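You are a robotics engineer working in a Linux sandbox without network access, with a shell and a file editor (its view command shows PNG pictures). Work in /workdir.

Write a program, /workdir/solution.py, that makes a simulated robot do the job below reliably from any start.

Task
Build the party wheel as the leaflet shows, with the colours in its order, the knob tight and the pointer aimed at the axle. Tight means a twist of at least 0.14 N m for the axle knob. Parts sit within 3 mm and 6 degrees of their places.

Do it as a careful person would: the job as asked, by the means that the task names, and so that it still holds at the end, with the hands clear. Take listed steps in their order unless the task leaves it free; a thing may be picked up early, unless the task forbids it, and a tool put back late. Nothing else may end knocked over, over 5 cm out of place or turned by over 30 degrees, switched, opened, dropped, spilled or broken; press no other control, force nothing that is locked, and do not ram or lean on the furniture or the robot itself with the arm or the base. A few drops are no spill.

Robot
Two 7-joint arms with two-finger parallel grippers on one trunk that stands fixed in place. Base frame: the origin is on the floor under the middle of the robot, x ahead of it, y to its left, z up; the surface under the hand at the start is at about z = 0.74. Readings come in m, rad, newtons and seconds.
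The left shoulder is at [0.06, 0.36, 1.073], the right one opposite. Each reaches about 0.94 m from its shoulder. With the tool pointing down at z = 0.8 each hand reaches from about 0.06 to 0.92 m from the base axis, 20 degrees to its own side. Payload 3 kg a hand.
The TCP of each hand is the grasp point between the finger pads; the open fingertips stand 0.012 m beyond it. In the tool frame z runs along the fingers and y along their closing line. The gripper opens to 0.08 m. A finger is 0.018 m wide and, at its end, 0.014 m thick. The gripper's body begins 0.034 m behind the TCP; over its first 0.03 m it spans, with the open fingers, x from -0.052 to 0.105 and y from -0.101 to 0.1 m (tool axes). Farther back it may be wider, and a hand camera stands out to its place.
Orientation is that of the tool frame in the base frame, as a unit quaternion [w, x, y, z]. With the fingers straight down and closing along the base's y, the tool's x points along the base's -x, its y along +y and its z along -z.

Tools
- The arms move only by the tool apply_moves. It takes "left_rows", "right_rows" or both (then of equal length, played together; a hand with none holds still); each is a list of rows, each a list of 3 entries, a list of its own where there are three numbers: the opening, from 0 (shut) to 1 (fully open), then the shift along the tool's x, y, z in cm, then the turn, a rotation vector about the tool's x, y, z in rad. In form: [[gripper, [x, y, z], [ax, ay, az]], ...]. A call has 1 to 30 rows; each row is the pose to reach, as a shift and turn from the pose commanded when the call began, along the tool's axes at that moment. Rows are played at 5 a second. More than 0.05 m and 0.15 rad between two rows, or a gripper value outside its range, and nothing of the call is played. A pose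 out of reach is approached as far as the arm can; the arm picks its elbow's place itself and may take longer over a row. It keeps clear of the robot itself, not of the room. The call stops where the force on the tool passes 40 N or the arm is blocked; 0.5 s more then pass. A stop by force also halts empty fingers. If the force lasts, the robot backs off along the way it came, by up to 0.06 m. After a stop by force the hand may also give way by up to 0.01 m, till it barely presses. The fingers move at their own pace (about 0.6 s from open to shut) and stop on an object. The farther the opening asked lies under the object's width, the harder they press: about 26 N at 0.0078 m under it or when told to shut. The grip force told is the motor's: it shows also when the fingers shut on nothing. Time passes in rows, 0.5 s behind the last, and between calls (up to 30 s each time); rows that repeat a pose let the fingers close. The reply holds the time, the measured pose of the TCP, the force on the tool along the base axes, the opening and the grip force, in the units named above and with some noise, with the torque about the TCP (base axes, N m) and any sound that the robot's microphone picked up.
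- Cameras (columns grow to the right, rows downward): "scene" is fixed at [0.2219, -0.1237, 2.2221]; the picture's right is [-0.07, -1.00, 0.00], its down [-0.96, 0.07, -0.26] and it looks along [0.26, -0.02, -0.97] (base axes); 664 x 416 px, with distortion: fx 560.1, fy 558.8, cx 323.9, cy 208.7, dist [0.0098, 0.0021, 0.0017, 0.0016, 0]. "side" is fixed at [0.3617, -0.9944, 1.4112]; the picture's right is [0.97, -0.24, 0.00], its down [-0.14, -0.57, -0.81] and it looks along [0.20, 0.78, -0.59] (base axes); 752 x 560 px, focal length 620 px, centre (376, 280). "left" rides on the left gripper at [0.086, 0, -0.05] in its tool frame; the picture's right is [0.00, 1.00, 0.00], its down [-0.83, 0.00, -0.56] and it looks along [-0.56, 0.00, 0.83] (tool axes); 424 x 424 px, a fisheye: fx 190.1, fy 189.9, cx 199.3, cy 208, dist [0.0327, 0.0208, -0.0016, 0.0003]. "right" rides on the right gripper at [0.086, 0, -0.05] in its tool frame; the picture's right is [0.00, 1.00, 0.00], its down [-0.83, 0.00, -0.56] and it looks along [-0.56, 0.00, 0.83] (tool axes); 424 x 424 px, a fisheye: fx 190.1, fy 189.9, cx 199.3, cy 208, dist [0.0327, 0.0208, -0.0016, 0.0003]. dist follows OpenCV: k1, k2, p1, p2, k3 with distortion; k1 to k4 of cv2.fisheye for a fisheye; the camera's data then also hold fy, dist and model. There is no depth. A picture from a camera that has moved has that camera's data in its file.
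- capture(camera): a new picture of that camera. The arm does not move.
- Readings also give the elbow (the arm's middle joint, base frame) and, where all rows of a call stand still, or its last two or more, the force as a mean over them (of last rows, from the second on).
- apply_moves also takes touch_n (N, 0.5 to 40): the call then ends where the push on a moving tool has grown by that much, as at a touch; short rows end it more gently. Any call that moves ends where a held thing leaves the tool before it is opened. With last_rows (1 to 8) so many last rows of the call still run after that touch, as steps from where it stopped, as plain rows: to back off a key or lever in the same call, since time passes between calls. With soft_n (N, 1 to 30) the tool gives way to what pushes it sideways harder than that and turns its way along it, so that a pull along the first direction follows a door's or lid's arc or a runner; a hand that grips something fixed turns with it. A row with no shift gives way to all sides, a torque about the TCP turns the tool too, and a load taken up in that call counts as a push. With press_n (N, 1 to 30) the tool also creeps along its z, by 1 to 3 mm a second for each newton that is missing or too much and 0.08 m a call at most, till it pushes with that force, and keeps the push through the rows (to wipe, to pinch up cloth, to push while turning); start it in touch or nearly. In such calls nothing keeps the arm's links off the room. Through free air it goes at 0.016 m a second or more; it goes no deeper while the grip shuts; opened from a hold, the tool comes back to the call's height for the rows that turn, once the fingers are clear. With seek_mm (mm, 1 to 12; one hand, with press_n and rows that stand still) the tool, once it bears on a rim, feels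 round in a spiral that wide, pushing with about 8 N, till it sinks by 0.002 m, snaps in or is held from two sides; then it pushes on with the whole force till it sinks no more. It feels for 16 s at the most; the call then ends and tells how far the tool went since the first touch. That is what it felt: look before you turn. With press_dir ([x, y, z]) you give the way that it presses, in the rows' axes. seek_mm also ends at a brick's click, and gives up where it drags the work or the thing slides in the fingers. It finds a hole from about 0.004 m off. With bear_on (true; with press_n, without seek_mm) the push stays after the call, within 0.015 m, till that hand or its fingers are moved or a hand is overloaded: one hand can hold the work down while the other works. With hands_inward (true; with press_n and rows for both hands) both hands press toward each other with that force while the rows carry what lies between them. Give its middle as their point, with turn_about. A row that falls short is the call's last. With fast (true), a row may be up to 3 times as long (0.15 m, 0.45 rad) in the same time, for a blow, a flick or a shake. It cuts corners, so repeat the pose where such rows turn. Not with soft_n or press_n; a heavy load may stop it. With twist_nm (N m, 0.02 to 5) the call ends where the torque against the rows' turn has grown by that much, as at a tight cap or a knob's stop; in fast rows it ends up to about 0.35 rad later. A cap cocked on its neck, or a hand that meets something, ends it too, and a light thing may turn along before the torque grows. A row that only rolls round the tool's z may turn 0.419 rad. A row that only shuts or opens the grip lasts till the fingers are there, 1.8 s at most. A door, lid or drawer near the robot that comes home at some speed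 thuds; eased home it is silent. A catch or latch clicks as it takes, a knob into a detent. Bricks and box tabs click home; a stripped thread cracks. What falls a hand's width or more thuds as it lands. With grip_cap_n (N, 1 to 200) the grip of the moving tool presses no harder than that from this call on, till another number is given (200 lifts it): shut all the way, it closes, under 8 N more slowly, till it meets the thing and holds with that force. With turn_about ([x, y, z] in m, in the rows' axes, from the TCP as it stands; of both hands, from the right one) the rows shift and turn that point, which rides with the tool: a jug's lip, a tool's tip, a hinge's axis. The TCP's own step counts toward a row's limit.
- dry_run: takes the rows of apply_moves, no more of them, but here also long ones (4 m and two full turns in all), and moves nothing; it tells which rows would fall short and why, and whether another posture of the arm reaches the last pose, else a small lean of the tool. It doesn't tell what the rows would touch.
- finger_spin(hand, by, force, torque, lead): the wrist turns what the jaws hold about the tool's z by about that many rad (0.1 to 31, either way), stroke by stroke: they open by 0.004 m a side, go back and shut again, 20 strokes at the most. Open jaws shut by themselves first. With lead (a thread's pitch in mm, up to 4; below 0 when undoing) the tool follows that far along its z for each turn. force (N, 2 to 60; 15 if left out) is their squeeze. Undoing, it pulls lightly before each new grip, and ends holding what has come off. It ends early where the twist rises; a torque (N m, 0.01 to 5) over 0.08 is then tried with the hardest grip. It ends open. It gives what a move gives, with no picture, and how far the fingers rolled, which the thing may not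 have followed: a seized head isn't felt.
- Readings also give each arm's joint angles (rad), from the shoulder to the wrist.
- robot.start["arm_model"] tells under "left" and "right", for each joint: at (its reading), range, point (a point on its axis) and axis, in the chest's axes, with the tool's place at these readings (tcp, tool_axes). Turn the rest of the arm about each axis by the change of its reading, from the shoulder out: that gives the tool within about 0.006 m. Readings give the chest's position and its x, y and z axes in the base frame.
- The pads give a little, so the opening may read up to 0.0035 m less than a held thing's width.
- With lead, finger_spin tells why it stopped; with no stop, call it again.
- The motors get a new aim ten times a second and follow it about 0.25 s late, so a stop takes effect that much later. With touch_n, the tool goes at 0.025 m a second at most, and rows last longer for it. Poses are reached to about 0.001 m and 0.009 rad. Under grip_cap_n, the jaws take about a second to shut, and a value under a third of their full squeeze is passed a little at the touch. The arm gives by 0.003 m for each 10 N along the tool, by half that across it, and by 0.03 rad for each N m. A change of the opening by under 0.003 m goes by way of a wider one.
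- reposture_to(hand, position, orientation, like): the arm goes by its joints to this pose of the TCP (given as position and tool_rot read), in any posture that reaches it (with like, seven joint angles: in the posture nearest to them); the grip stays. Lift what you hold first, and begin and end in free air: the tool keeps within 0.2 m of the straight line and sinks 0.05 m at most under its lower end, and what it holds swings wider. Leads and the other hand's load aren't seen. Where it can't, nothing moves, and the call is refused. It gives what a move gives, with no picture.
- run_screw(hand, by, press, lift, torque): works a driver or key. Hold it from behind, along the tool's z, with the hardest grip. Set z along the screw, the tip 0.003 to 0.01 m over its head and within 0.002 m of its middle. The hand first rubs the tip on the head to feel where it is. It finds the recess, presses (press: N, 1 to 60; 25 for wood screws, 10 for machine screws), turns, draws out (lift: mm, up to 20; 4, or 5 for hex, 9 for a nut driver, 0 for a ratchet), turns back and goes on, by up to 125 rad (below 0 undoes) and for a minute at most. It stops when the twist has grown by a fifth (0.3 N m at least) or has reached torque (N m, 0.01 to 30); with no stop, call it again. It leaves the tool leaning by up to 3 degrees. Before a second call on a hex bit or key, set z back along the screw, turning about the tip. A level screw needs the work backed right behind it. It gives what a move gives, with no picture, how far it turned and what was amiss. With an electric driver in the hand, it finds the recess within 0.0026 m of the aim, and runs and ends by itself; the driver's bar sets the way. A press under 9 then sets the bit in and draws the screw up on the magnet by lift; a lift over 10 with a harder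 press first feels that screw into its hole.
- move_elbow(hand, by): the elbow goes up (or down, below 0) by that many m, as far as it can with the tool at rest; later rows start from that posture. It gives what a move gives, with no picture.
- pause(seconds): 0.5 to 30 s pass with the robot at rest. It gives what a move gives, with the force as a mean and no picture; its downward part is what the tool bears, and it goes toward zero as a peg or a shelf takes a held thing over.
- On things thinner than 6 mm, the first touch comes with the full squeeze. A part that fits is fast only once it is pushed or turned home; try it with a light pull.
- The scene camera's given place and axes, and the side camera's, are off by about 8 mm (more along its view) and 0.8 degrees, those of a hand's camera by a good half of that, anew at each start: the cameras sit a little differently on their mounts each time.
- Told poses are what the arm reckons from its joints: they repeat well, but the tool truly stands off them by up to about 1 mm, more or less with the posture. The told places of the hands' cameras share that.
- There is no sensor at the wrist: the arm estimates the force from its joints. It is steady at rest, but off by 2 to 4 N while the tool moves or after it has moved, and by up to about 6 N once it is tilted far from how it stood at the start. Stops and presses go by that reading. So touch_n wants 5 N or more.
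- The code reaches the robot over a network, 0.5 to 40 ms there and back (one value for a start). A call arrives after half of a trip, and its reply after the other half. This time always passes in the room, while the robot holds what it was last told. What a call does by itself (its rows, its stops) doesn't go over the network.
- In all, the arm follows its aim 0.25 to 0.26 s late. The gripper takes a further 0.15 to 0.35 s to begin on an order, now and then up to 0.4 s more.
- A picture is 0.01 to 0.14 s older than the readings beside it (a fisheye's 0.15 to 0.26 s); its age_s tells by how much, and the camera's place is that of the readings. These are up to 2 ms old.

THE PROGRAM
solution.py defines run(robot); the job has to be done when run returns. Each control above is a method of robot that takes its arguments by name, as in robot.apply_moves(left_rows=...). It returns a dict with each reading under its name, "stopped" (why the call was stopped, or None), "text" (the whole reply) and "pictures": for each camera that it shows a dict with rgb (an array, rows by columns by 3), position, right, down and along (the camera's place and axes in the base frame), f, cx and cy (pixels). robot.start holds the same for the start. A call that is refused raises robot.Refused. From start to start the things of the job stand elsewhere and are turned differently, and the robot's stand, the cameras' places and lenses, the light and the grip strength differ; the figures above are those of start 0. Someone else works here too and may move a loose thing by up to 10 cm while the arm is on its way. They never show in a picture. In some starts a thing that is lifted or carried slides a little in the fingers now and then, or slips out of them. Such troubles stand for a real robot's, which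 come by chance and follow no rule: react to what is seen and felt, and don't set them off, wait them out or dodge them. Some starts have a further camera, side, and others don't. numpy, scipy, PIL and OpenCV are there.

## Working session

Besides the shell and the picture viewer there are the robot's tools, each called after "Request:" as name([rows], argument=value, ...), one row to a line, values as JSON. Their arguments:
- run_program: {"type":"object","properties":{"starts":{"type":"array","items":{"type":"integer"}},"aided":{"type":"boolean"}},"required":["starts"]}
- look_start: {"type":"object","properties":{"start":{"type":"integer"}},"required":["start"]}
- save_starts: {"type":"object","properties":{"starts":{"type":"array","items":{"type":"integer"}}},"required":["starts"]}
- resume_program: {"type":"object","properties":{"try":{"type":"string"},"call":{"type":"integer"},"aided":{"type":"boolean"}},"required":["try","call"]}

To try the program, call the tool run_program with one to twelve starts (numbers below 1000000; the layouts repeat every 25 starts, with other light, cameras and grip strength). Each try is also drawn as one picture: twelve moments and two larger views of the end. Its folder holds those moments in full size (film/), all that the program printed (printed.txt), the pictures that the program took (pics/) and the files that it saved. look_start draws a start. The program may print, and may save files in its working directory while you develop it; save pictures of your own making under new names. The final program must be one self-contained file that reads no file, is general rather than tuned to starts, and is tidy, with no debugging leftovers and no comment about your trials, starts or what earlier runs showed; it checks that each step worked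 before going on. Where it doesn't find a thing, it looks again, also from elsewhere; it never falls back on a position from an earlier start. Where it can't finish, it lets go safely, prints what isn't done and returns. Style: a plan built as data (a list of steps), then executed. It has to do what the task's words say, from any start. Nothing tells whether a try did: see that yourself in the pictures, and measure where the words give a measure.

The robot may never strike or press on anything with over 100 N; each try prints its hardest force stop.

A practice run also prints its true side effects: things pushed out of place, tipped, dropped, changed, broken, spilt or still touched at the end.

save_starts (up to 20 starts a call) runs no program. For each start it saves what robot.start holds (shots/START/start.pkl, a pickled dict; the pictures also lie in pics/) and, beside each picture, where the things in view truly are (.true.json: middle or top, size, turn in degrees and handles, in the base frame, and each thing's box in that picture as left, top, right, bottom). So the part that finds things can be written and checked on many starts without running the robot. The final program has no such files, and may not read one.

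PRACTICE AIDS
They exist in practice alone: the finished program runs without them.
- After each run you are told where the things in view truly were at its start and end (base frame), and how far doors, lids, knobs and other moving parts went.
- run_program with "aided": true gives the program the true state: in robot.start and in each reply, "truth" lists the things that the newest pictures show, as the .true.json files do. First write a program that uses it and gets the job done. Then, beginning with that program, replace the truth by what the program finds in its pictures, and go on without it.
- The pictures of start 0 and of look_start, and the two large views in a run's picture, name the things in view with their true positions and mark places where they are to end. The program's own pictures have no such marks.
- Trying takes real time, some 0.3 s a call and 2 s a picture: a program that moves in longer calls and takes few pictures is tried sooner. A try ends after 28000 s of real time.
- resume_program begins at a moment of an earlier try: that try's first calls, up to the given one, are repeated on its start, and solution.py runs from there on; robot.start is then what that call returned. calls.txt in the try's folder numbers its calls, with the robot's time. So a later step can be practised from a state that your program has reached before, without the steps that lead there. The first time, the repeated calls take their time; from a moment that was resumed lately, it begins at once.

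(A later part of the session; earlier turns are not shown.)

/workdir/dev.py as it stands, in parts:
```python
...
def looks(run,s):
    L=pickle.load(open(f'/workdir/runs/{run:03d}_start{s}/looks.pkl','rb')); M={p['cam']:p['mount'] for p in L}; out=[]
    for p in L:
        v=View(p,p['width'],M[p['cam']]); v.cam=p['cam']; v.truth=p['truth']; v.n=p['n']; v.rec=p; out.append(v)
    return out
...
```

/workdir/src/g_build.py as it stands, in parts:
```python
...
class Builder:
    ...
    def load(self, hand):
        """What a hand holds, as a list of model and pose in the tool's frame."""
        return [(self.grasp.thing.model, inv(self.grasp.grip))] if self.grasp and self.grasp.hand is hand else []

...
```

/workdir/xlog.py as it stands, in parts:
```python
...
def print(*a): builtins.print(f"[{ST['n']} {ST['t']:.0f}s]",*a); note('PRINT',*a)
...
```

```bash
cd /workdir && cat > q16.py <<'E'
import pickle,glob,collections
for f in sorted(glob.glob('runs/02[12]*/looks.pkl')):
    L=pickle.load(open(f,'rb'))
    for p in L[30:]:
        for t in p['truth']:
            if ('post' in t['name'] or 'point' in t['name'] or 'knob' in t['name']): print(f[5:17],p['n'],len(p['truth']),{k:v for k,v in t.items() if k not in('box',)})
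print([ (t['name'],t.get('box')) for t in L[-1]['truth']])
E
python q16.py | cut -c1-300 | awk 'NR%3==1' | tail -30; python q16.py | tail -1
```

```text
021_start130 92 16 {'name': 'pointer post', 'centre': [0.802, -0.19, 0.78], 'size': [0.016, 0.016, 0.07], 'yaw': -92.0, 'tilt': 0, 'foot_top_z': [0.745, 0.815]}
021_start130 99 16 {'name': 'pointer', 'centre': [0.914, -0.362, 0.745], 'size': [0.068, 0.02, 0.01], 'yaw': 12.0, 'tilt': 0, 'foot_top_z': [0.74, 0.75]}
021_start130 101 16 {'name': 'axle knob', 'centre': [0.773, -0.132, 0.75], 'size': [0.03, 0.03, 0.021], 'yaw': 26.0, 'tilt': 0, 'foot_top_z': [0.74, 0.761]}
021_start130 105 16 {'name': 'axle knob', 'centre': [0.773, -0.132, 0.75], 'size': [0.03, 0.03, 0.021], 'yaw': 26.0, 'tilt': 0, 'foot_top_z': [0.74, 0.761]}
021_start130 110 16 {'name': 'pointer post', 'centre': [0.802, -0.19, 0.78], 'size': [0.016, 0.016, 0.07], 'yaw': -92.0, 'tilt': 0, 'foot_top_z': [0.745, 0.815]}
021_start130 117 16 {'name': 'pointer post', 'centre': [0.802, -0.19, 0.78], 'size': [0.016, 0.016, 0.07], 'yaw': -92.0, 'tilt': 0, 'foot_top_z': [0.745, 0.815]}
021_start130 119 16 {'name': 'pointer', 'centre': [0.914, -0.362, 0.745], 'size': [0.068, 0.02, 0.01], 'yaw': 12.0, 'tilt': 0, 'foot_top_z': [0.74, 0.75]}
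021_start130 121 16 {'name': 'pointer', 'centre': [0.914, -0.362, 0.745], 'size': [0.068, 0.02, 0.01], 'yaw': 12.0, 'tilt': 0, 'foot_top_z': [0.74, 0.75]}
021_start130 125 16 {'name': 'pointer', 'centre': [0.914, -0.362, 0.745], 'size': [0.068, 0.02, 0.01], 'yaw': 12.0, 'tilt': 0, 'foot_top_z': [0.74, 0.75]}
021_start130 130 16 {'name': 'pointer', 'centre': [0.914, -0.362, 0.745], 'size': [0.068, 0.02, 0.01], 'yaw': 12.0, 'tilt': 0, 'foot_top_z': [0.74, 0.75]}
021_start130 143 16 {'name': 'pointer post', 'centre': [0.802, -0.19, 0.78], 'size': [0.016, 0.016, 0.07], 'yaw': -92.0, 'tilt': 0, 'foot_top_z': [0.745, 0.815]}
021_start130 146 16 {'name': 'pointer post', 'centre': [0.802, -0.19, 0.78], 'size': [0.016, 0.016, 0.07], 'yaw': -92.0, 'tilt': 0, 'foot_top_z': [0.745, 0.815]}
021_start130 154 16 {'name': 'pointer post', 'centre': [0.802, -0.19, 0.78], 'size': [0.016, 0.016, 0.07], 'yaw': -92.0, 'tilt': 0, 'foot_top_z': [0.745, 0.815]}
021_start130 156 16 {'name': 'axle knob', 'centre': [0.773, -0.132, 0.75], 'size': [0.03, 0.03, 0.021], 'yaw': 26.0, 'tilt': 0, 'foot_top_z': [0.74, 0.761]}
021_start130 160 16 {'name': 'axle knob', 'centre': [0.773, -0.132, 0.75], 'size': [0.03, 0.03, 0.021], 'yaw': 26.0, 'tilt': 0, 'foot_top_z': [0.74, 0.761]}
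021_start130 165 16 {'name': 'pointer', 'centre': [0.914, -0.362, 0.745], 'size': [0.068, 0.02, 0.01], 'yaw': 12.0, 'tilt': 0, 'foot_top_z': [0.74, 0.75]}
021_start130 175 16 {'name': 'pointer post', 'centre': [0.802, -0.19, 0.78], 'size': [0.016, 0.016, 0.07], 'yaw': -92.0, 'tilt': 0, 'foot_top_z': [0.745, 0.815]}
021_start130 182 16 {'name': 'pointer post', 'centre': [0.802, -0.19, 0.78], 'size': [0.016, 0.016, 0.07], 'yaw': -92.0, 'tilt': 0, 'foot_top_z': [0.745, 0.815]}
021_start130 194 16 {'name': 'pointer post', 'centre': [0.802, -0.19, 0.78], 'size': [0.016, 0.016, 0.07], 'yaw': -92.0, 'tilt': 0, 'foot_top_z': [0.745, 0.815]}
021_start130 203 16 {'name': 'pointer post', 'centre': [0.802, -0.19, 0.78], 'size': [0.016, 0.016, 0.07], 'yaw': -92.0, 'tilt': 0, 'foot_top_z': [0.745, 0.815]}
021_start130 212 16 {'name': 'pointer post', 'centre': [0.802, -0.19, 0.78], 'size': [0.016, 0.016, 0.07], 'yaw': -92.0, 'tilt': 0, 'foot_top_z': [0.745, 0.815]}
021_start130 218 16 {'name': 'pointer', 'centre': [0.914, -0.362, 0.745], 'size': [0.068, 0.02, 0.01], 'yaw': 12.0, 'tilt': 0, 'foot_top_z': [0.74, 0.75]}
021_start130 223 16 {'name': 'pointer post', 'centre': [0.802, -0.19, 0.78], 'size': [0.016, 0.016, 0.07], 'yaw': -92.0, 'tilt': 0, 'foot_top_z': [0.745, 0.815]}
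021_start130 230 16 {'name': 'pointer', 'centre': [0.914, -0.362, 0.745], 'size': [0.068, 0.02, 0.01], 'yaw': 12.0, 'tilt': 0, 'foot_top_z': [0.74, 0.75]}
021_start130 239 16 {'name': 'pointer post', 'centre': [0.802, -0.19, 0.78], 'size': [0.016, 0.016, 0.07], 'yaw': -92.0, 'tilt': 0, 'foot_top_z': [0.745, 0.815]}
021_start130 248 16 {'name': 'pointer post', 'centre': [0.802, -0.19, 0.78], 'size': [0.016, 0.016, 0.07], 'yaw': -92.0, 'tilt': 0, 'foot_top_z': [0.745, 0.815]}
021_start130 257 16 {'name': 'pointer post', 'centre': [0.802, -0.19, 0.78], 'size': [0.016, 0.016, 0.07], 'yaw': -92.0, 'tilt': 0, 'foot_top_z': [0.745, 0.815]}
021_start130 268 16 {'name': 'pointer post', 'centre': [0.802, -0.19, 0.78], 'size': [0.016, 0.016, 0.07], 'yaw': -92.0, 'tilt': 0, 'foot_top_z': [0.745, 0.815]}
021_start130 284 16 {'name': 'pointer post', 'centre': [0.802, -0.19, 0.78], 'size': [0.016, 0.016, 0.07], 'yaw': -92.0, 'tilt': 0, 'foot_top_z': [0.745, 0.815]}
[('wheel plinth', None), ('bearing ring', None), ('wheel disc', None), ('red wedge', None), ('wheel peg', None), ('yellow wedge', None), ('wheel peg', None), ('blue wedge', None), ('wheel peg', None), ('orange wedge', None), ('wheel peg', None), ('green wedge', None), ('wheel peg', None), ('purple wedge', None), ('wheel peg', None), ('hub washer', None)]
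```

```bash
cd /workdir && wc -l src/*.py && cat mk.sh && cat src/a_geom.py src/a_hand.py src/a_parts.py
```

```text
  188 src/a_geom.py
   27 src/a_hand.py
   47 src/a_parts.py
  215 src/b_view.py
  150 src/c_arm.py
  294 src/d_find.py
  222 src/e_world.py
  228 src/f_plan.py
  467 src/g_build.py
   45 src/h_run.py
 1883 total
#!/bin/bash
# build solution.py from the parts, plus an optional test harness
cd /workdir; cat src/[a-w]_*.py $1 > solution.py
import itertools
import time
from dataclasses import dataclass, replace
from functools import cached_property, partial

import cv2
import numpy as np
from scipy import ndimage
from scipy.optimize import linear_sum_assignment
from scipy.spatial import ConvexHull
from scipy.spatial.transform import Rotation

MM = 0.001
UP = np.array([0.0, 0.0, 1.0])
TABLE_Z = 0.74


# ---------------------------------------------------------------- poses

def pose(position=(0, 0, 0), turn=(0, 0, 0)):
    """A 4 x 4 pose from a position and a rotation vector."""
    T = np.eye(4)
    T[:3, :3] = cv2.Rodrigues(np.asarray(turn, float))[0]
    T[:3, 3] = position
    return T


def shift(x=0.0, y=0.0, z=0.0):
    return pose((x, y, z))


def spin(angle):
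    return pose(turn=(0, 0, angle))


def pitch(angle):
    return pose(turn=(0, angle, 0))


def inv(T):
    return np.linalg.inv(T)


def moved(T, points):
    return np.asarray(points) @ T[:3, :3].T + T[:3, 3]


def turn_of(T):
    return Rotation.from_matrix(T[:3, :3]).as_rotvec()


def yaw_of(T):
    return float(np.arctan2(T[1, 0], T[0, 0]))


def tilt_of(T):
    return float(np.arccos(np.clip(T[2, 2], -1, 1)))


def wrap(angle, period=2 * np.pi):
    return (angle + period / 2) % period - period / 2


def unit(v):
    return v / (np.linalg.norm(v, axis=-1, keepdims=True) + 1e-12)


def swung(a, b):
    """The least turn that takes one direction to another."""
    return pose(turn=unit(np.cross(a, b)) * np.arccos(np.clip(unit(a) @ unit(b), -1, 1)))


def apart(A, B):
    """The distance between two poses as seen from above."""
    return float(np.linalg.norm(A[:2, 3] - B[:2, 3]))


# ---------------------------------------------------------------- shapes

def along_edges(starts, ends, spacing):
    """Evenly spaced points on segments, with the index of each point's segment."""
    counts = np.maximum(1, np.round(np.linalg.norm(ends - starts, axis=1) / spacing)).astype(int)
    index = np.repeat(np.arange(len(counts)), counts)
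    share = np.concatenate([(np.arange(n) + 0.5) / n for n in counts])
    return starts[index] + share[:, None] * (ends - starts)[index], index


def areas(triangles):
    return np.linalg.norm(np.cross(triangles[:, 1] - triangles[:, 0], triangles[:, 2] - triangles[:, 0]), axis=1) / 2


class Solid:
    """A convex body, given by its corners in mm."""

    def __init__(self, corners, weight=1.0, creases=0.5):
        corners = np.asarray(corners, float) * MM
        hull = ConvexHull(corners)
        self.corners = corners[hull.vertices]
        self.planes = hull.equations[np.unique(hull.equations.round(5), axis=0, return_index=True)[1]]
        self.weight, self.creases = weight, creases
        self.middle = np.average(corners[hull.simplices].mean(1), axis=0, weights=areas(corners[hull.simplices]))
        self.radius = np.linalg.norm(self.corners - self.middle, axis=1).max()
        face, k = np.nonzero(hull.neighbors > np.arange(len(hull.neighbors))[:, None])
        one, other = hull.equations[face, :3], hull.equations[hull.neighbors[face, k], :3]
        bent = (one * other).sum(1) < 1 - 1e-6
        self.edges = (corners[hull.simplices[face, (k + 1) % 3]][bent],
                      corners[hull.simplices[face, (k + 2) % 3]][bent], one[bent], other[bent])

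    def placed(self, T):
        return Solid(moved(T, self.corners) / MM, self.weight, self.creases)

    def hides(self, points, eye):
        """Which of the points lie behind this body, seen from the eye."""
        rays = eye - points
        near = np.linalg.norm(np.cross(self.middle - points, unit(rays)), axis=1) < self.radius
        height = points[near] @ self.planes[:, :3].T + self.planes[:, 3] + 0.15 * MM
        rate = rays[near] @ self.planes[:, :3].T + 1e-12
        enter = np.where(rate < 0, -height / rate, 0).max(1, initial=0)
        leave = np.where(rate > 0, -height / rate, 1).min(1, initial=1)
        near[near] = enter < leave
        return near

    def distance(self, points):
        """A lower bound of the points' distance from the body, negative inside it."""
        return (points @ self.planes[:, :3].T + self.planes[:, 3]).max(-1)


def circle(radius, sides=32, at=(0, 0)):
    angles = np.arange(sides) * 2 * np.pi / sides
    return np.c_[np.cos(angles), np.sin(angles)] * radius + at


def oblong(length, width, at=(0, 0)):
    return np.array([(1, 1), (-1, 1), (-1, -1), (1, -1)]) * (length / 2, width / 2) + at


def level(outline, z):
    return np.c_[outline, np.full(len(outline), z)]


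def prism(outline, low, high, **kind):
    return Solid(np.r_[level(outline, low), level(outline, high)], **kind)


def lathe(profile, at=(0, 0), sides=32, **kind):
    return Solid(np.concatenate([level(circle(r, sides, at), z) for r, z in profile]), **kind)


class Model:
    """Convex bodies, and closed lines (such as the rims of holes) on their upper faces."""

    def __init__(self, solids, lines=(), spacing=1.0):
        self.solids, self.lines = solids, lines
        self.corners = np.concatenate([s.corners for s in solids])
        groups = [(*s.edges, s.weight, s.creases) for s in solids]
        for line in lines:
            up = np.tile(UP, (len(line), 1))
            groups.append((line * MM, np.roll(line, 1, 0) * MM, up, up, 1.0, None))
        columns = []
        for starts, ends, one, other, weight, creases in groups:
            points, i = along_edges(starts, ends, spacing * MM)
            sharp = np.ones(len(i)) if creases is None else ((one * other).sum(1)[i] < 0.75) * creases
            columns.append((points, unit(ends - starts)[i], one[i], other[i],
                            np.full(len(i), weight), sharp * weight))
        (self.points, self.tangents, self.one, self.other,
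         self.rim_weight, self.crease_weight) = map(np.concatenate, zip(*columns))

    def hides(self, points, eye):
        return np.any([s.hides(points, eye) for s in self.solids], axis=0)

    def distance(self, points):
        return np.min([s.distance(points) for s in self.solids], axis=0)

    @cached_property
    def cloud(self):
        """The corners, and points a few mm apart on the edges."""
        points = np.r_[self.corners, self.points]
        return points[np.unique(np.round(points / (3 * MM)), axis=0, return_index=True)[1]]

    def outline(self, eye, most):
        """Points on the edges that show from the eye, their tangents and their weights."""
        rays = eye - self.points
        one, other = (self.one * rays).sum(1) > 0, (self.other * rays).sum(1) > 0
        weight = np.where(one != other, self.rim_weight, (one & other) * self.crease_weight)
        i = np.flatnonzero(weight)
        i = i[np.random.default_rng(0).permutation(len(i))[:2 * most]]
        i = i[~self.hides(self.points[i], eye)][:most]
        return self.points[i], self.tangents[i], weight[i]


# ---------------------------------------------------------------- the hand

def slab(side_view, half_depth, **kind):
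    """A body of the hand from its (y, z) outline in the tool frame."""
    return Solid([(x, y, z) for x in (-half_depth, half_depth) for y, z in side_view], **kind)


NOMINAL_MOUNT = shift(0.086, 0, -0.0513) @ pitch(-0.5974) @ spin(np.pi / 2)
FINGER = Model([slab([(0, 9.2), (8.8, 9.2), (0, -6.3), (8.8, -6.3)], 8.75, creases=0),
                slab([(8.8, 9.2), (13.8, 9.2), (8.8, -6.3), (13.8, -6.3)], 8.75, creases=0),
                slab([(7.3, -6.3), (15, -6.3), (17.3, -22), (25.3, -22)], 8.75, creases=0),
                slab([(11.5, -22.5), (25.3, -22.5), (11.5, -33), (25.3, -33)], 8.75, weight=0)], spacing=0.6)
FINGER_TIP, FINGER_HALF = 12.3 * MM, 9 * MM
FINGER_BULK = Model([slab([(0, 12.3), (14.5, 12.3), (0, -7), (15, -7)], 9),
                     slab([(7, -7), (15, -7), (11, -34), (26, -22), (26, -34)], 10)], spacing=10)
PALM = Model([Solid(np.r_[level(oblong(40, 202), -34), level(oblong(66, 206), -100)]),
              prism(oblong(33, 100, (-36, 0)), -100, -45),
              Solid(np.r_[level(oblong(38, 40, (87, 0)), -42), level(oblong(38, 40, (87, 0)), -85),
                          level(oblong(10, 16, (30, 0)), -105)]),
              prism(oblong(100, 206), -150, -100)], spacing=10)
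WRIST = Model([prism(np.r_[circle(62, 8), circle(55, 8, (88, 0))], -275, -145)], spacing=15)


def finger_poses(width):
    return [np.diag([1, side, 1, 1.0]) @ shift(y=width / 2) for side in (1, -1)]


# ---------------------------------------------------------------- the parts (mm, z up from each one's foot)

def rounded_board(length, width, height, radius):
    rings = []
    for angle in np.radians([0, 30, 60, 90]):
        bulge, rise = radius * np.cos(angle), radius * np.sin(angle)
        outline = (oblong(length - 2 * radius, width - 2 * radius)[:, None] + circle(bulge, 12)).reshape(-1, 2)
        rings += [level(outline, radius - rise), level(outline, height - radius + rise)]
    return Solid(np.concatenate(rings).round(6), weight=0.6)


SIXTHS = [spin(k * np.pi / 3) for k in range(6)]
AXLE_X, SOCKET_X, BUSH_RADIUS, POCKET_RADIUS = -30.6, 96.2, 91.7, 48.5
BUSHES = circle(BUSH_RADIUS, 6)
WEDGE_ARC = np.radians(np.linspace(-28, 28, 9))

PLINTH = Model([rounded_board(229.6, 148.8, 18, 3), prism(oblong(24.1, 24.1, (SOCKET_X, 0)), 18, 32, creases=1),
                lathe([(4.8, 18), (4.8, 72)], (AXLE_X, 0), 16, weight=0.5),
                lathe([(3, 72), (3, 80)], (AXLE_X, 0), 16, weight=0.5)],
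               [level(oblong(10.3, 10.3, (SOCKET_X, 0)), 32)], spacing=1.5)
RING = Model([lathe([(19.9, 0), (19.9, 10)], creases=1)], [level(circle(5.25), 10)])
DISC = Model([lathe([(99.8, 0), (99.8, 9)], sides=96, creases=0.3), lathe([(16, 9), (16, 36)], creases=0.7),
              *[lathe([(6.8, 9), (6.8, 21)], at, 16, creases=0.7) for at in BUSHES]],
             [level(circle(5.2), 36), *[level(circle(4, 16, at), 21) for at in BUSHES]], spacing=2)
RIM = Model(DISC.solids[:2], DISC.lines[:1], spacing=2)
BUSH_RING = Model(DISC.solids[2:], spacing=10)
WEDGE = Model([prism(np.r_[np.c_[78.8 * np.cos(WEDGE_ARC) - POCKET_RADIUS, 78.8 * np.sin(WEDGE_ARC)],
                           [(-30.3, 7.7), (-30.3, -7.7)]], 0, 7),
               prism(oblong(18.3, 8.8, (-2, 0)), 7, 21.7, weight=0.6, creases=0.7)])
PEG = Model([lathe([(5.8, 11), (5.8, 27), (5, 30), (2.9, 32), (0.2, 32.7)], sides=16, creases=0),
             lathe([(2.8, 0), (2.8, 11)], sides=12, creases=0)], spacing=0.7)
WASHER = Model([lathe([(19, 0), (19, 8)], creases=1)], [level(circle(5.4), 8)])
KNOB = Model([lathe([(14.7, 4), (14.7, 17.2), (11, 19.6), (5, 21.3)], creases=0),
              lathe([(7, 0), (7, 4)], weight=0)])
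POST = Model([prism(oblong(15.4, 15.4), 12, 58, creases=1), prism(oblong(7.8, 7.8), 58, 70, creases=1),
              prism(oblong(9.8, 9.8), 0, 12, creases=1)])
STAND = Model([prism(oblong(40.1, 40.1), 0, 17.4, creases=1)])
POINTER = Model([prism(np.array([(-23, 10), (-23, -10), (8.3, 10), (8.3, -10), (45.4, 0)]), 0, 10, creases=0.2)],
                [level(oblong(8.3, 8.3), 10)])
TABLE = Model([prism(oblong(850, 1300), -1, 0)], spacing=10)
RACK = Model([prism(oblong(32, 236), 0, 19, creases=0.7)])
PAGE = shift(z=3 * MM) @ pitch(np.radians(30))
LEAFLET = Model([prism(oblong(40, 420, (20, 0)), 0, 3, weight=0), prism(oblong(190, 420, (95, 0)), 0, 3, weight=0),
                 Solid(moved(pitch(np.radians(30)), np.r_[level(oblong(2, 420, (1, 0)), 0), level(oblong(2, 420, (1, 0)), 298)])
                       + (0, 0, 3), creases=0)], spacing=4)
```

```bash
cd /workdir && cat src/b_view.py src/c_arm.py
```

```text
# ---------------------------------------------------------------- pictures

TINTS = np.array([[0.33, 0.34, 0.33], [1.0, -1.0, 0.0], [0.0, 0.8, -0.8]], np.float32)


TABLE_RGB = np.array([0.55, 0.435, 0.335], np.float32)


@dataclass(frozen=True)
class Colour:
    """Ranges of hue (degrees), saturation and value, under a light that gives the table TABLE_RGB."""
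    hue: tuple = (0, 360)
    saturation: tuple = (0, 1)
    value: tuple = (0, 9)

    def holds(self, hsv):
        hue, saturation, value = np.moveaxis(hsv, -1, 0)
        return (((hue - self.hue[0]) % 360 <= self.hue[1] - self.hue[0])
                & (saturation >= self.saturation[0]) & (saturation <= self.saturation[1])
                & (value >= self.value[0]) & (value <= self.value[1]))


TABLE_COLOUR = Colour((22, 34), (0.27, 0.58), (0.3, 0.85))


def to_hsv(rgb):
    return cv2.cvtColor(rgb, cv2.COLOR_RGB2HSV)


def sample(image, pixels):
    """The image's values at an array of (column, row) places."""
    flat = np.asarray(pixels, np.float32).reshape(-1, 2)
    padded = np.resize(flat, (max(1, -(-len(flat) // 1024)), 1024, 2))
    values = cv2.remap(image, padded, None, cv2.INTER_LINEAR, borderMode=cv2.BORDER_REPLICATE)
    return values.reshape(-1, *image.shape[2:])[:len(flat)].reshape(pixels.shape[:-1] + image.shape[2:])


class View:
    """A hand camera's picture. `tool` is the hand's pose, `mount` the camera's pose on the hand."""

    def __init__(self, picture, width, mount):
        told = np.eye(4)
        told[:3] = np.array([picture[k] for k in ("right", "down", "along", "position")]).T
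        told[:3, :3] = Rotation.from_matrix(told[:3, :3]).as_matrix()
        self.tool, self.mount, self.width = told @ inv(NOMINAL_MOUNT), mount, width
        self.focus = np.array([picture["f"], picture.get("fy", picture["f"])])
        self.centre = np.array([picture["cx"], picture["cy"]])
        self.bend = np.r_[np.asarray(picture.get("dist", np.zeros(4)))[3::-1], 1.0]
        self.rgb = np.asarray(picture["rgb"], np.float32)
        tints = cv2.GaussianBlur(self.rgb @ TINTS.T, (0, 0), 0.6)
        self.slopes = [cv2.Sobel(tints, -1, dx, 1 - dx, scale=1 / 8) for dx in (1, 0)]
        across, down = self.slopes
        self.tensor = np.dstack([(across * across).sum(2), (across * down).sum(2), (down * down).sum(2)])
        self.grain = float(np.sqrt(np.median((self.tensor[..., 0] + self.tensor[..., 2])[40:260, 80:320])))

    @property
    def camera(self):
        return self.tool @ self.mount

    def lens(self, points):
        """The pixels of points that are given in the camera's frame."""
        aside = np.hypot(points[..., 0], points[..., 1]) + 1e-12
        angle = np.minimum(np.arctan2(aside, points[..., 2]), 1.5)
        return self.centre + self.focus * points[..., :2] * (angle * np.polyval(self.bend, angle ** 2) / aside)[..., None]

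    def pixels(self, points):
        return self.lens(moved(inv(self.camera), points))

    def covers(self, points):
        """Which points of the camera's frame are in the lens's field, clear of the hand's body."""
        rays = unit(points)
        return (rays[..., 2] > 0.55) & (rays[..., 1] < 0.74 * rays[..., 2])

    def fingers(self):
        """The two fingers with their poses in the base frame."""
        return [(FINGER, self.tool @ T) for T in finger_poses(self.width)]

    @cached_property
    def balanced(self):
        """The picture under a light that gives the table its usual colour."""
        points = moved(inv(self.camera), (grid(0.28, 0.008) + (0.58, self.tool[1, 3], TABLE_Z)).clip(None, (1, 0.42, 1)))
        colours = sample(self.rgb, self.lens(points[self.covers(points)])) / 255
        brown = colours[Colour((12, 42), (0.34, 0.7)).holds(to_hsv(colours[None])[0])] if len(colours) else colours
        table = np.median(brown, axis=0) if len(brown) > 50 else TABLE_RGB
        return cv2.GaussianBlur(self.rgb / 255, (0, 0), 0.7) * TABLE_RGB / table

    @cached_property
    def bare(self):
        """An image that is 1 where the bare table shows."""
        return TABLE_COLOUR.holds(to_hsv(self.balanced)).astype(np.float32)

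    @cached_property
    def hsv(self):
        """The picture's hue, saturation and value, with the shade on the table evened out."""
        sums = cv2.blur(cv2.blur(np.dstack([self.balanced * self.bare[..., None], self.bare]), (45, 45)), (45, 45))
        local = (sums[..., :3] + 0.1 * TABLE_RGB) / (sums[..., 3:] + 0.1)
        return to_hsv(self.balanced * TABLE_RGB / local)

    def mask(self, bodies):
        """An image that is 0 where one of these bodies shows and 1 elsewhere."""
        mask = np.ones(self.rgb.shape[:2], np.float32)
        for model, T in bodies:
            for solid in model.solids:
                corners = moved(inv(self.camera) @ T, solid.corners)
                if (corners[:, 2] > 0).any():
                    cv2.fillConvexPoly(mask, cv2.convexHull(self.lens(corners).astype(np.int32)), 0)
        return cv2.erode(mask, np.ones((3, 3)))

    @cached_property
    def past_fingers(self):
        return self.mask(self.fingers())

    def detail(self, points):
        """How finely level ground at these points shows, in pixels a square millimetre, and the points' pixels."""
        inside = moved(inv(self.camera), points)
        pixels, distance = self.lens(inside), np.linalg.norm(inside, axis=-1)
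        detail = (self.focus[0] * MM) ** 2 * np.maximum(self.camera[2, 3] - points[..., 2], 0) / distance ** 3
        return detail * self.covers(inside) * sample(self.past_fingers, pixels), pixels


class Sight:
    """The edges of a model as they should show in a view; `T` leads from the model to the camera."""

    def __init__(self, view, model, T, screens=(), most=250):
        self.view = view
        eye = inv(T)[:3, 3]
        points, tangents, weight = model.outline(eye, most)
        seen = view.covers(moved(T, points))
        for screen, S in screens:
            into = inv(S) @ T
            seen &= ~screen.hides(moved(into, points), moved(into, eye))
        self.share = seen.mean() if len(seen) else 0.0
        self.points, self.tangents, self.weight = points[seen], tangents[seen], weight[seen]

    def lines(self, T):
        """The pixels of the edge points and the edges' normals there."""
        at = self.view.lens(moved(T, self.points))
        way = unit(self.view.lens(moved(T, self.points + 0.1 * MM * self.tangents)) - at)
        return at, way[:, ::-1] * (1, -1)

    def agreement(self, at, normals):
        """How well each edge at these pixels agrees with the picture: 0 for not at all, 1 at best."""
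        xx, xy, yy = np.moveaxis(sample(self.view.tensor, at), -1, 0)
        across = np.maximum(0, xx * normals[:, 0] ** 2 + 2 * xy * normals[:, 0] * normals[:, 1] + yy * normals[:, 1] ** 2)
        lengthwise = np.maximum(0, xx + yy - across)
        return (np.sqrt(across) - np.sqrt(lengthwise)) / (np.sqrt(xx + yy) + 2 * self.view.grain + 1)

    def support(self, at, normals):
        return self.agreement(at, normals) @ self.weight / (self.weight.sum() + 1e-9)

    def match(self, T, reach):
        """For each edge point, the nearby edge of the picture: its pixel, normal and weight."""
        at, normals = self.lines(T)
        steps = np.arange(-reach - 0.5, reach + 0.51, 0.5)
        slope = 0
        for aside in (-0.8, 0, 0.8):
            places = (at + aside * normals[:, ::-1] * (1, -1))[:, None] + steps[:, None] * normals[:, None]
            slope = slope + sum(sample(s, places) * normals[:, None, k, None] for k, s in enumerate(self.view.slopes))
        power = np.linalg.norm(slope, axis=2) / 3
        before, peak, after = power[:, :-2], power[:, 1:-1], power[:, 2:]
        merit = peak * ((peak >= before) & (peak > after)) * np.exp(-(steps[1:-1] / reach) ** 2)
        best = np.arange(len(at)), merit.argmax(1)
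        rows, k = best
        low, high = power[rows, np.maximum(k - 1, 0)], power[rows, np.minimum(k + 3, len(steps) - 1)]
        centre = (before[best] - after[best] + 2 * (low - high)) / 10
        curve = (2 * (low + high) - before[best] - after[best] - 2 * peak[best]) / 7
        offset = steps[k + 1] + 0.5 * np.clip(centre / np.minimum(curve, -1e-3), -1, 1)
        strength = merit[best] ** 2 / (merit[best] ** 2 + (3 * self.view.grain + 1) ** 2)
        return at + offset[:, None] * normals, normals, self.weight * strength


def adjust(scene, spread, reaches=(4, 2.5, 1.5, 1.5)):
    """Fit numbers x (zero give or take `spread`) so that the models' edges meet the pictures' edges.

    scene(x) lists (view, model, pose in the camera, screens). Returns x and each entry's support.
    """
    spread = np.asarray(spread, float)
    x = np.zeros(len(spread))
    for reach in reaches:
        entries = scene(x)
        sights = [Sight(*entry) for entry in entries]
        matches = [s.match(entry[2], reach) for s, entry in zip(sights, entries)]
        weight = np.concatenate([m[2] for m in matches])

        def misses(y):
            return np.concatenate([((s.view.lens(moved(entry[2], s.points)) - at) * normals).sum(1)
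                                   for s, entry, (at, normals, _) in zip(sights, scene(y), matches)])

        miss = misses(x)
        J = np.array([(misses(x + d) - miss) / 1e-3 for d in np.diag(spread) * 1e-3]).T
        step = np.zeros(len(x))
        for _ in range(6):
            W = J.T * weight / (1 + ((miss + J @ step) / (0.25 * reach)) ** 2)
            step = -np.linalg.solve(W @ J + np.eye(len(x)), W @ miss + x / spread)
        x = x + step * spread
    return x, [s.support(*s.lines(entry[2])) for s, entry in zip(sights, scene(x))]


def grid(reach, step, axes=2):
    """Offsets on a level grid (or one in space) within a reach."""
    ticks = np.arange(-(reach // step), reach // step + 1) * step
    offsets = np.array(list(itertools.product(ticks, ticks, ticks if axes == 3 else [0.0])))
    return offsets[np.linalg.norm(offsets, axis=1) <= reach + 1e-9]


def search(view, model, T, offsets, screens=(), most=80):
    """The support that the picture gives to the model at pose T moved by each offset, and the share in sight."""
    to_camera = inv(view.camera)
    sight = Sight(view, model, to_camera @ T, [(m, to_camera @ S) for m, S in screens], most)
    if len(sight.points) < 8:
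        return np.zeros(len(offsets)), 0.0
    points = moved(to_camera @ T, sight.points) + (offsets @ to_camera[:3, :3].T)[:, None]
    return sight.support(view.lens(points), sight.lines(to_camera @ T)[1]), sight.share


# ---------------------------------------------------------------- the arms

DOWN = np.diag([-1.0, 1.0, -1.0, 1.0])
FULL_WIDTH = 0.08
ARM_LENGTH, WRIST_OFFSET, WRIST_TO_TOOL = 0.7194, 0.088, 0.207
ROLL_MIDDLE, ROLL_REACH = 0.785, 2.7
PICTURE_AGE = 0.35


class Trouble(Exception):
    """A step did not go as it should."""


class Hand:
    """One arm with its gripper and its camera."""

    def __init__(self, robot, readings, name):
        self.robot, self.readings, self.name = robot, readings, name
        self.side = 1 if name == "left" else -1
        self.shoulder = np.asarray(robot.start["chest position"]) + robot.start["arm_model"][name]["point"][0]
        self.mount = NOMINAL_MOUNT
        self.offset = np.zeros(3)
        self.opening = FULL_WIDTH

    def reading(self, what):
        return np.asarray(self.readings[f"{self.name}_{what}"], float)

    @property
    def width(self):
        return float(self.reading("width"))

    @property
    def tool(self):
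        w, x, y, z = self.reading("tool_rot")
        return pose(self.reading("position") + self.offset, Rotation.from_quat([x, y, z, w]).as_rotvec())

    def call(self, control, **arguments):
        try:
            reply = getattr(self.robot, control)(**arguments)
        except self.robot.Refused as refusal:
            raise Trouble(f"{control} was refused: {refusal}") from refusal
        self.readings.update(reply)
        return reply

    def look(self):
        time.sleep(PICTURE_AGE)
        picture = self.call("capture", camera=self.name)["pictures"][self.name]
        view = View(picture, self.width, self.mount)
        self.offset = view.tool[:3, 3] - self.reading("position")
        return view

    def bearing(self, position):
        return np.arctan2(position[1] - self.shoulder[1], position[0] - self.shoulder[0])

    def split(self, T):
        """A tool pose as position, lean (a level rotation vector) and the wrist's roll."""
        lean = unit(np.array([T[1, 2], -T[0, 2], 0])) * np.arccos(np.clip(-T[2, 2], -1, 1))
        roll = self.side * (self.bearing(T[:3, 3]) - yaw_of(pose(turn=-lean) @ T @ DOWN))
        return np.array([*T[:3, 3], *lean[:2], wrap(roll - ROLL_MIDDLE)])

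    def join(self, q):
        return pose(q[:3], (q[3], q[4], 0)) @ spin(self.bearing(q) - self.side * (q[5] + ROLL_MIDDLE)) @ DOWN

    def to_shoulder(self, T):
        """The way from the wrist to the shoulder, in the tool's axes."""
        return (self.shoulder - T[:3, 3]) @ T[:3, :3] + WRIST_TO_TOOL * UP

    def slack(self, T):
        """How much farther the arm could stretch in this pose; negative where it can't get there."""
        x, y, z = self.to_shoulder(T)
        return ARM_LENGTH - float(np.hypot(z, np.hypot(x, y) - WRIST_OFFSET))

    def wind(self, T):
        """About how far the last joint is from the middle of its range in this pose."""
        x, y, _ = self.to_shoulder(T)
        return abs(wrap(self.side * np.arctan2(y, x) + ROLL_MIDDLE))

    def body(self, T):
        """The palm and the wrist, whose bulk lies toward the shoulder."""
        x, y, _ = self.to_shoulder(T)
        return [(PALM, T), (WRIST, T @ spin(np.arctan2(y, x)))]

    @staticmethod
    def fingers(T, opening):
        return [(FINGER_BULK, T @ F) for F in finger_poses(opening)]

    def route(self, stations, stride=0.045, swing=0.14):
        """Poses a row apart that lead through the stations, without winding up the wrist."""
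        here, poses = self.split(self.tool), []
        for station in stations:
            there = self.split(station)
            line = here + (there - here) * np.linspace(0, 1, 21)[:, None]
            yaws = np.array([self.bearing(q) - self.side * q[5] for q in line])
            turn = np.linalg.norm(there[3:5] - here[3:5]) + 20 * np.abs(np.diff(yaws)).max()
            count = int(max(np.linalg.norm(there[:3] - here[:3]) / stride, turn / swing)) + 1
            poses += [self.join(here + (there - here) * (k + 1) / count) for k in range(count)]
            here = there
        return poses

    def rows(self, poses):
        """Poses as rows from where the tool stands; the turns run on past half a circle."""
        rows, last = [], np.zeros(3)
        for step in inv(self.tool) @ np.array(poses):
            turn = turn_of(step)
            last = min(turn, turn - 2 * np.pi * unit(turn), key=lambda t: np.linalg.norm(t - last))
            rows.append([self.opening / FULL_WIDTH, (100 * step[:3, 3]).tolist(), last.tolist()])
        return {f"{self.name}_rows": rows}

    def reaches(self, *stations):
        return "fall short" not in self.call("dry_run", **self.rows(self.route(stations, 0.3, 1.0)[-30:]))["text"]

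    def play(self, poses, **options):
        """Play the poses as rows; returns why the arm stopped early, or None."""
        for part in np.array_split(np.array(poses), -(-len(poses) // 30)):
            stopped = self.call("apply_moves", **self.rows(part), **options)["stopped"]
            if stopped:
                return stopped
        return None

    def move(self, *stations, stride=0.045):
        poses = self.route(stations, stride)
        stopped = self.play(poses + poses[-1:])
        if stopped:
            raise Trouble(f"the {self.name} arm stopped: {stopped}")
        miss = inv(self.tool) @ poses[-1]
        if np.linalg.norm(miss[:3, 3]) > 0.012 or np.linalg.norm(turn_of(miss)) > 0.08:
            raise Trouble(f"the {self.name} arm fell short")

    def aim(self, goal):
        """Go to a near pose as exactly as the arm can."""
        for _ in range(3):
            self.move(goal, stride=0.02)
            if apart(self.tool, goal) < 0.35 * MM:
                break

    def feel(self, goal, force, stride=0.002):
        """Move slowly until the goal or a touch that comes again. Returns how far above the goal the tool then is."""
        short = np.inf
        for _ in range(4):
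            stopped = self.play(self.route([goal], stride), touch_n=force)
            before, short = short, self.tool[2, 3] - goal[2, 3]
            if not stopped or short < 2.5 * MM or before - short < MM:
                break
        return short

    def grip(self, opening):
        self.opening = opening
        self.play([self.tool])
```

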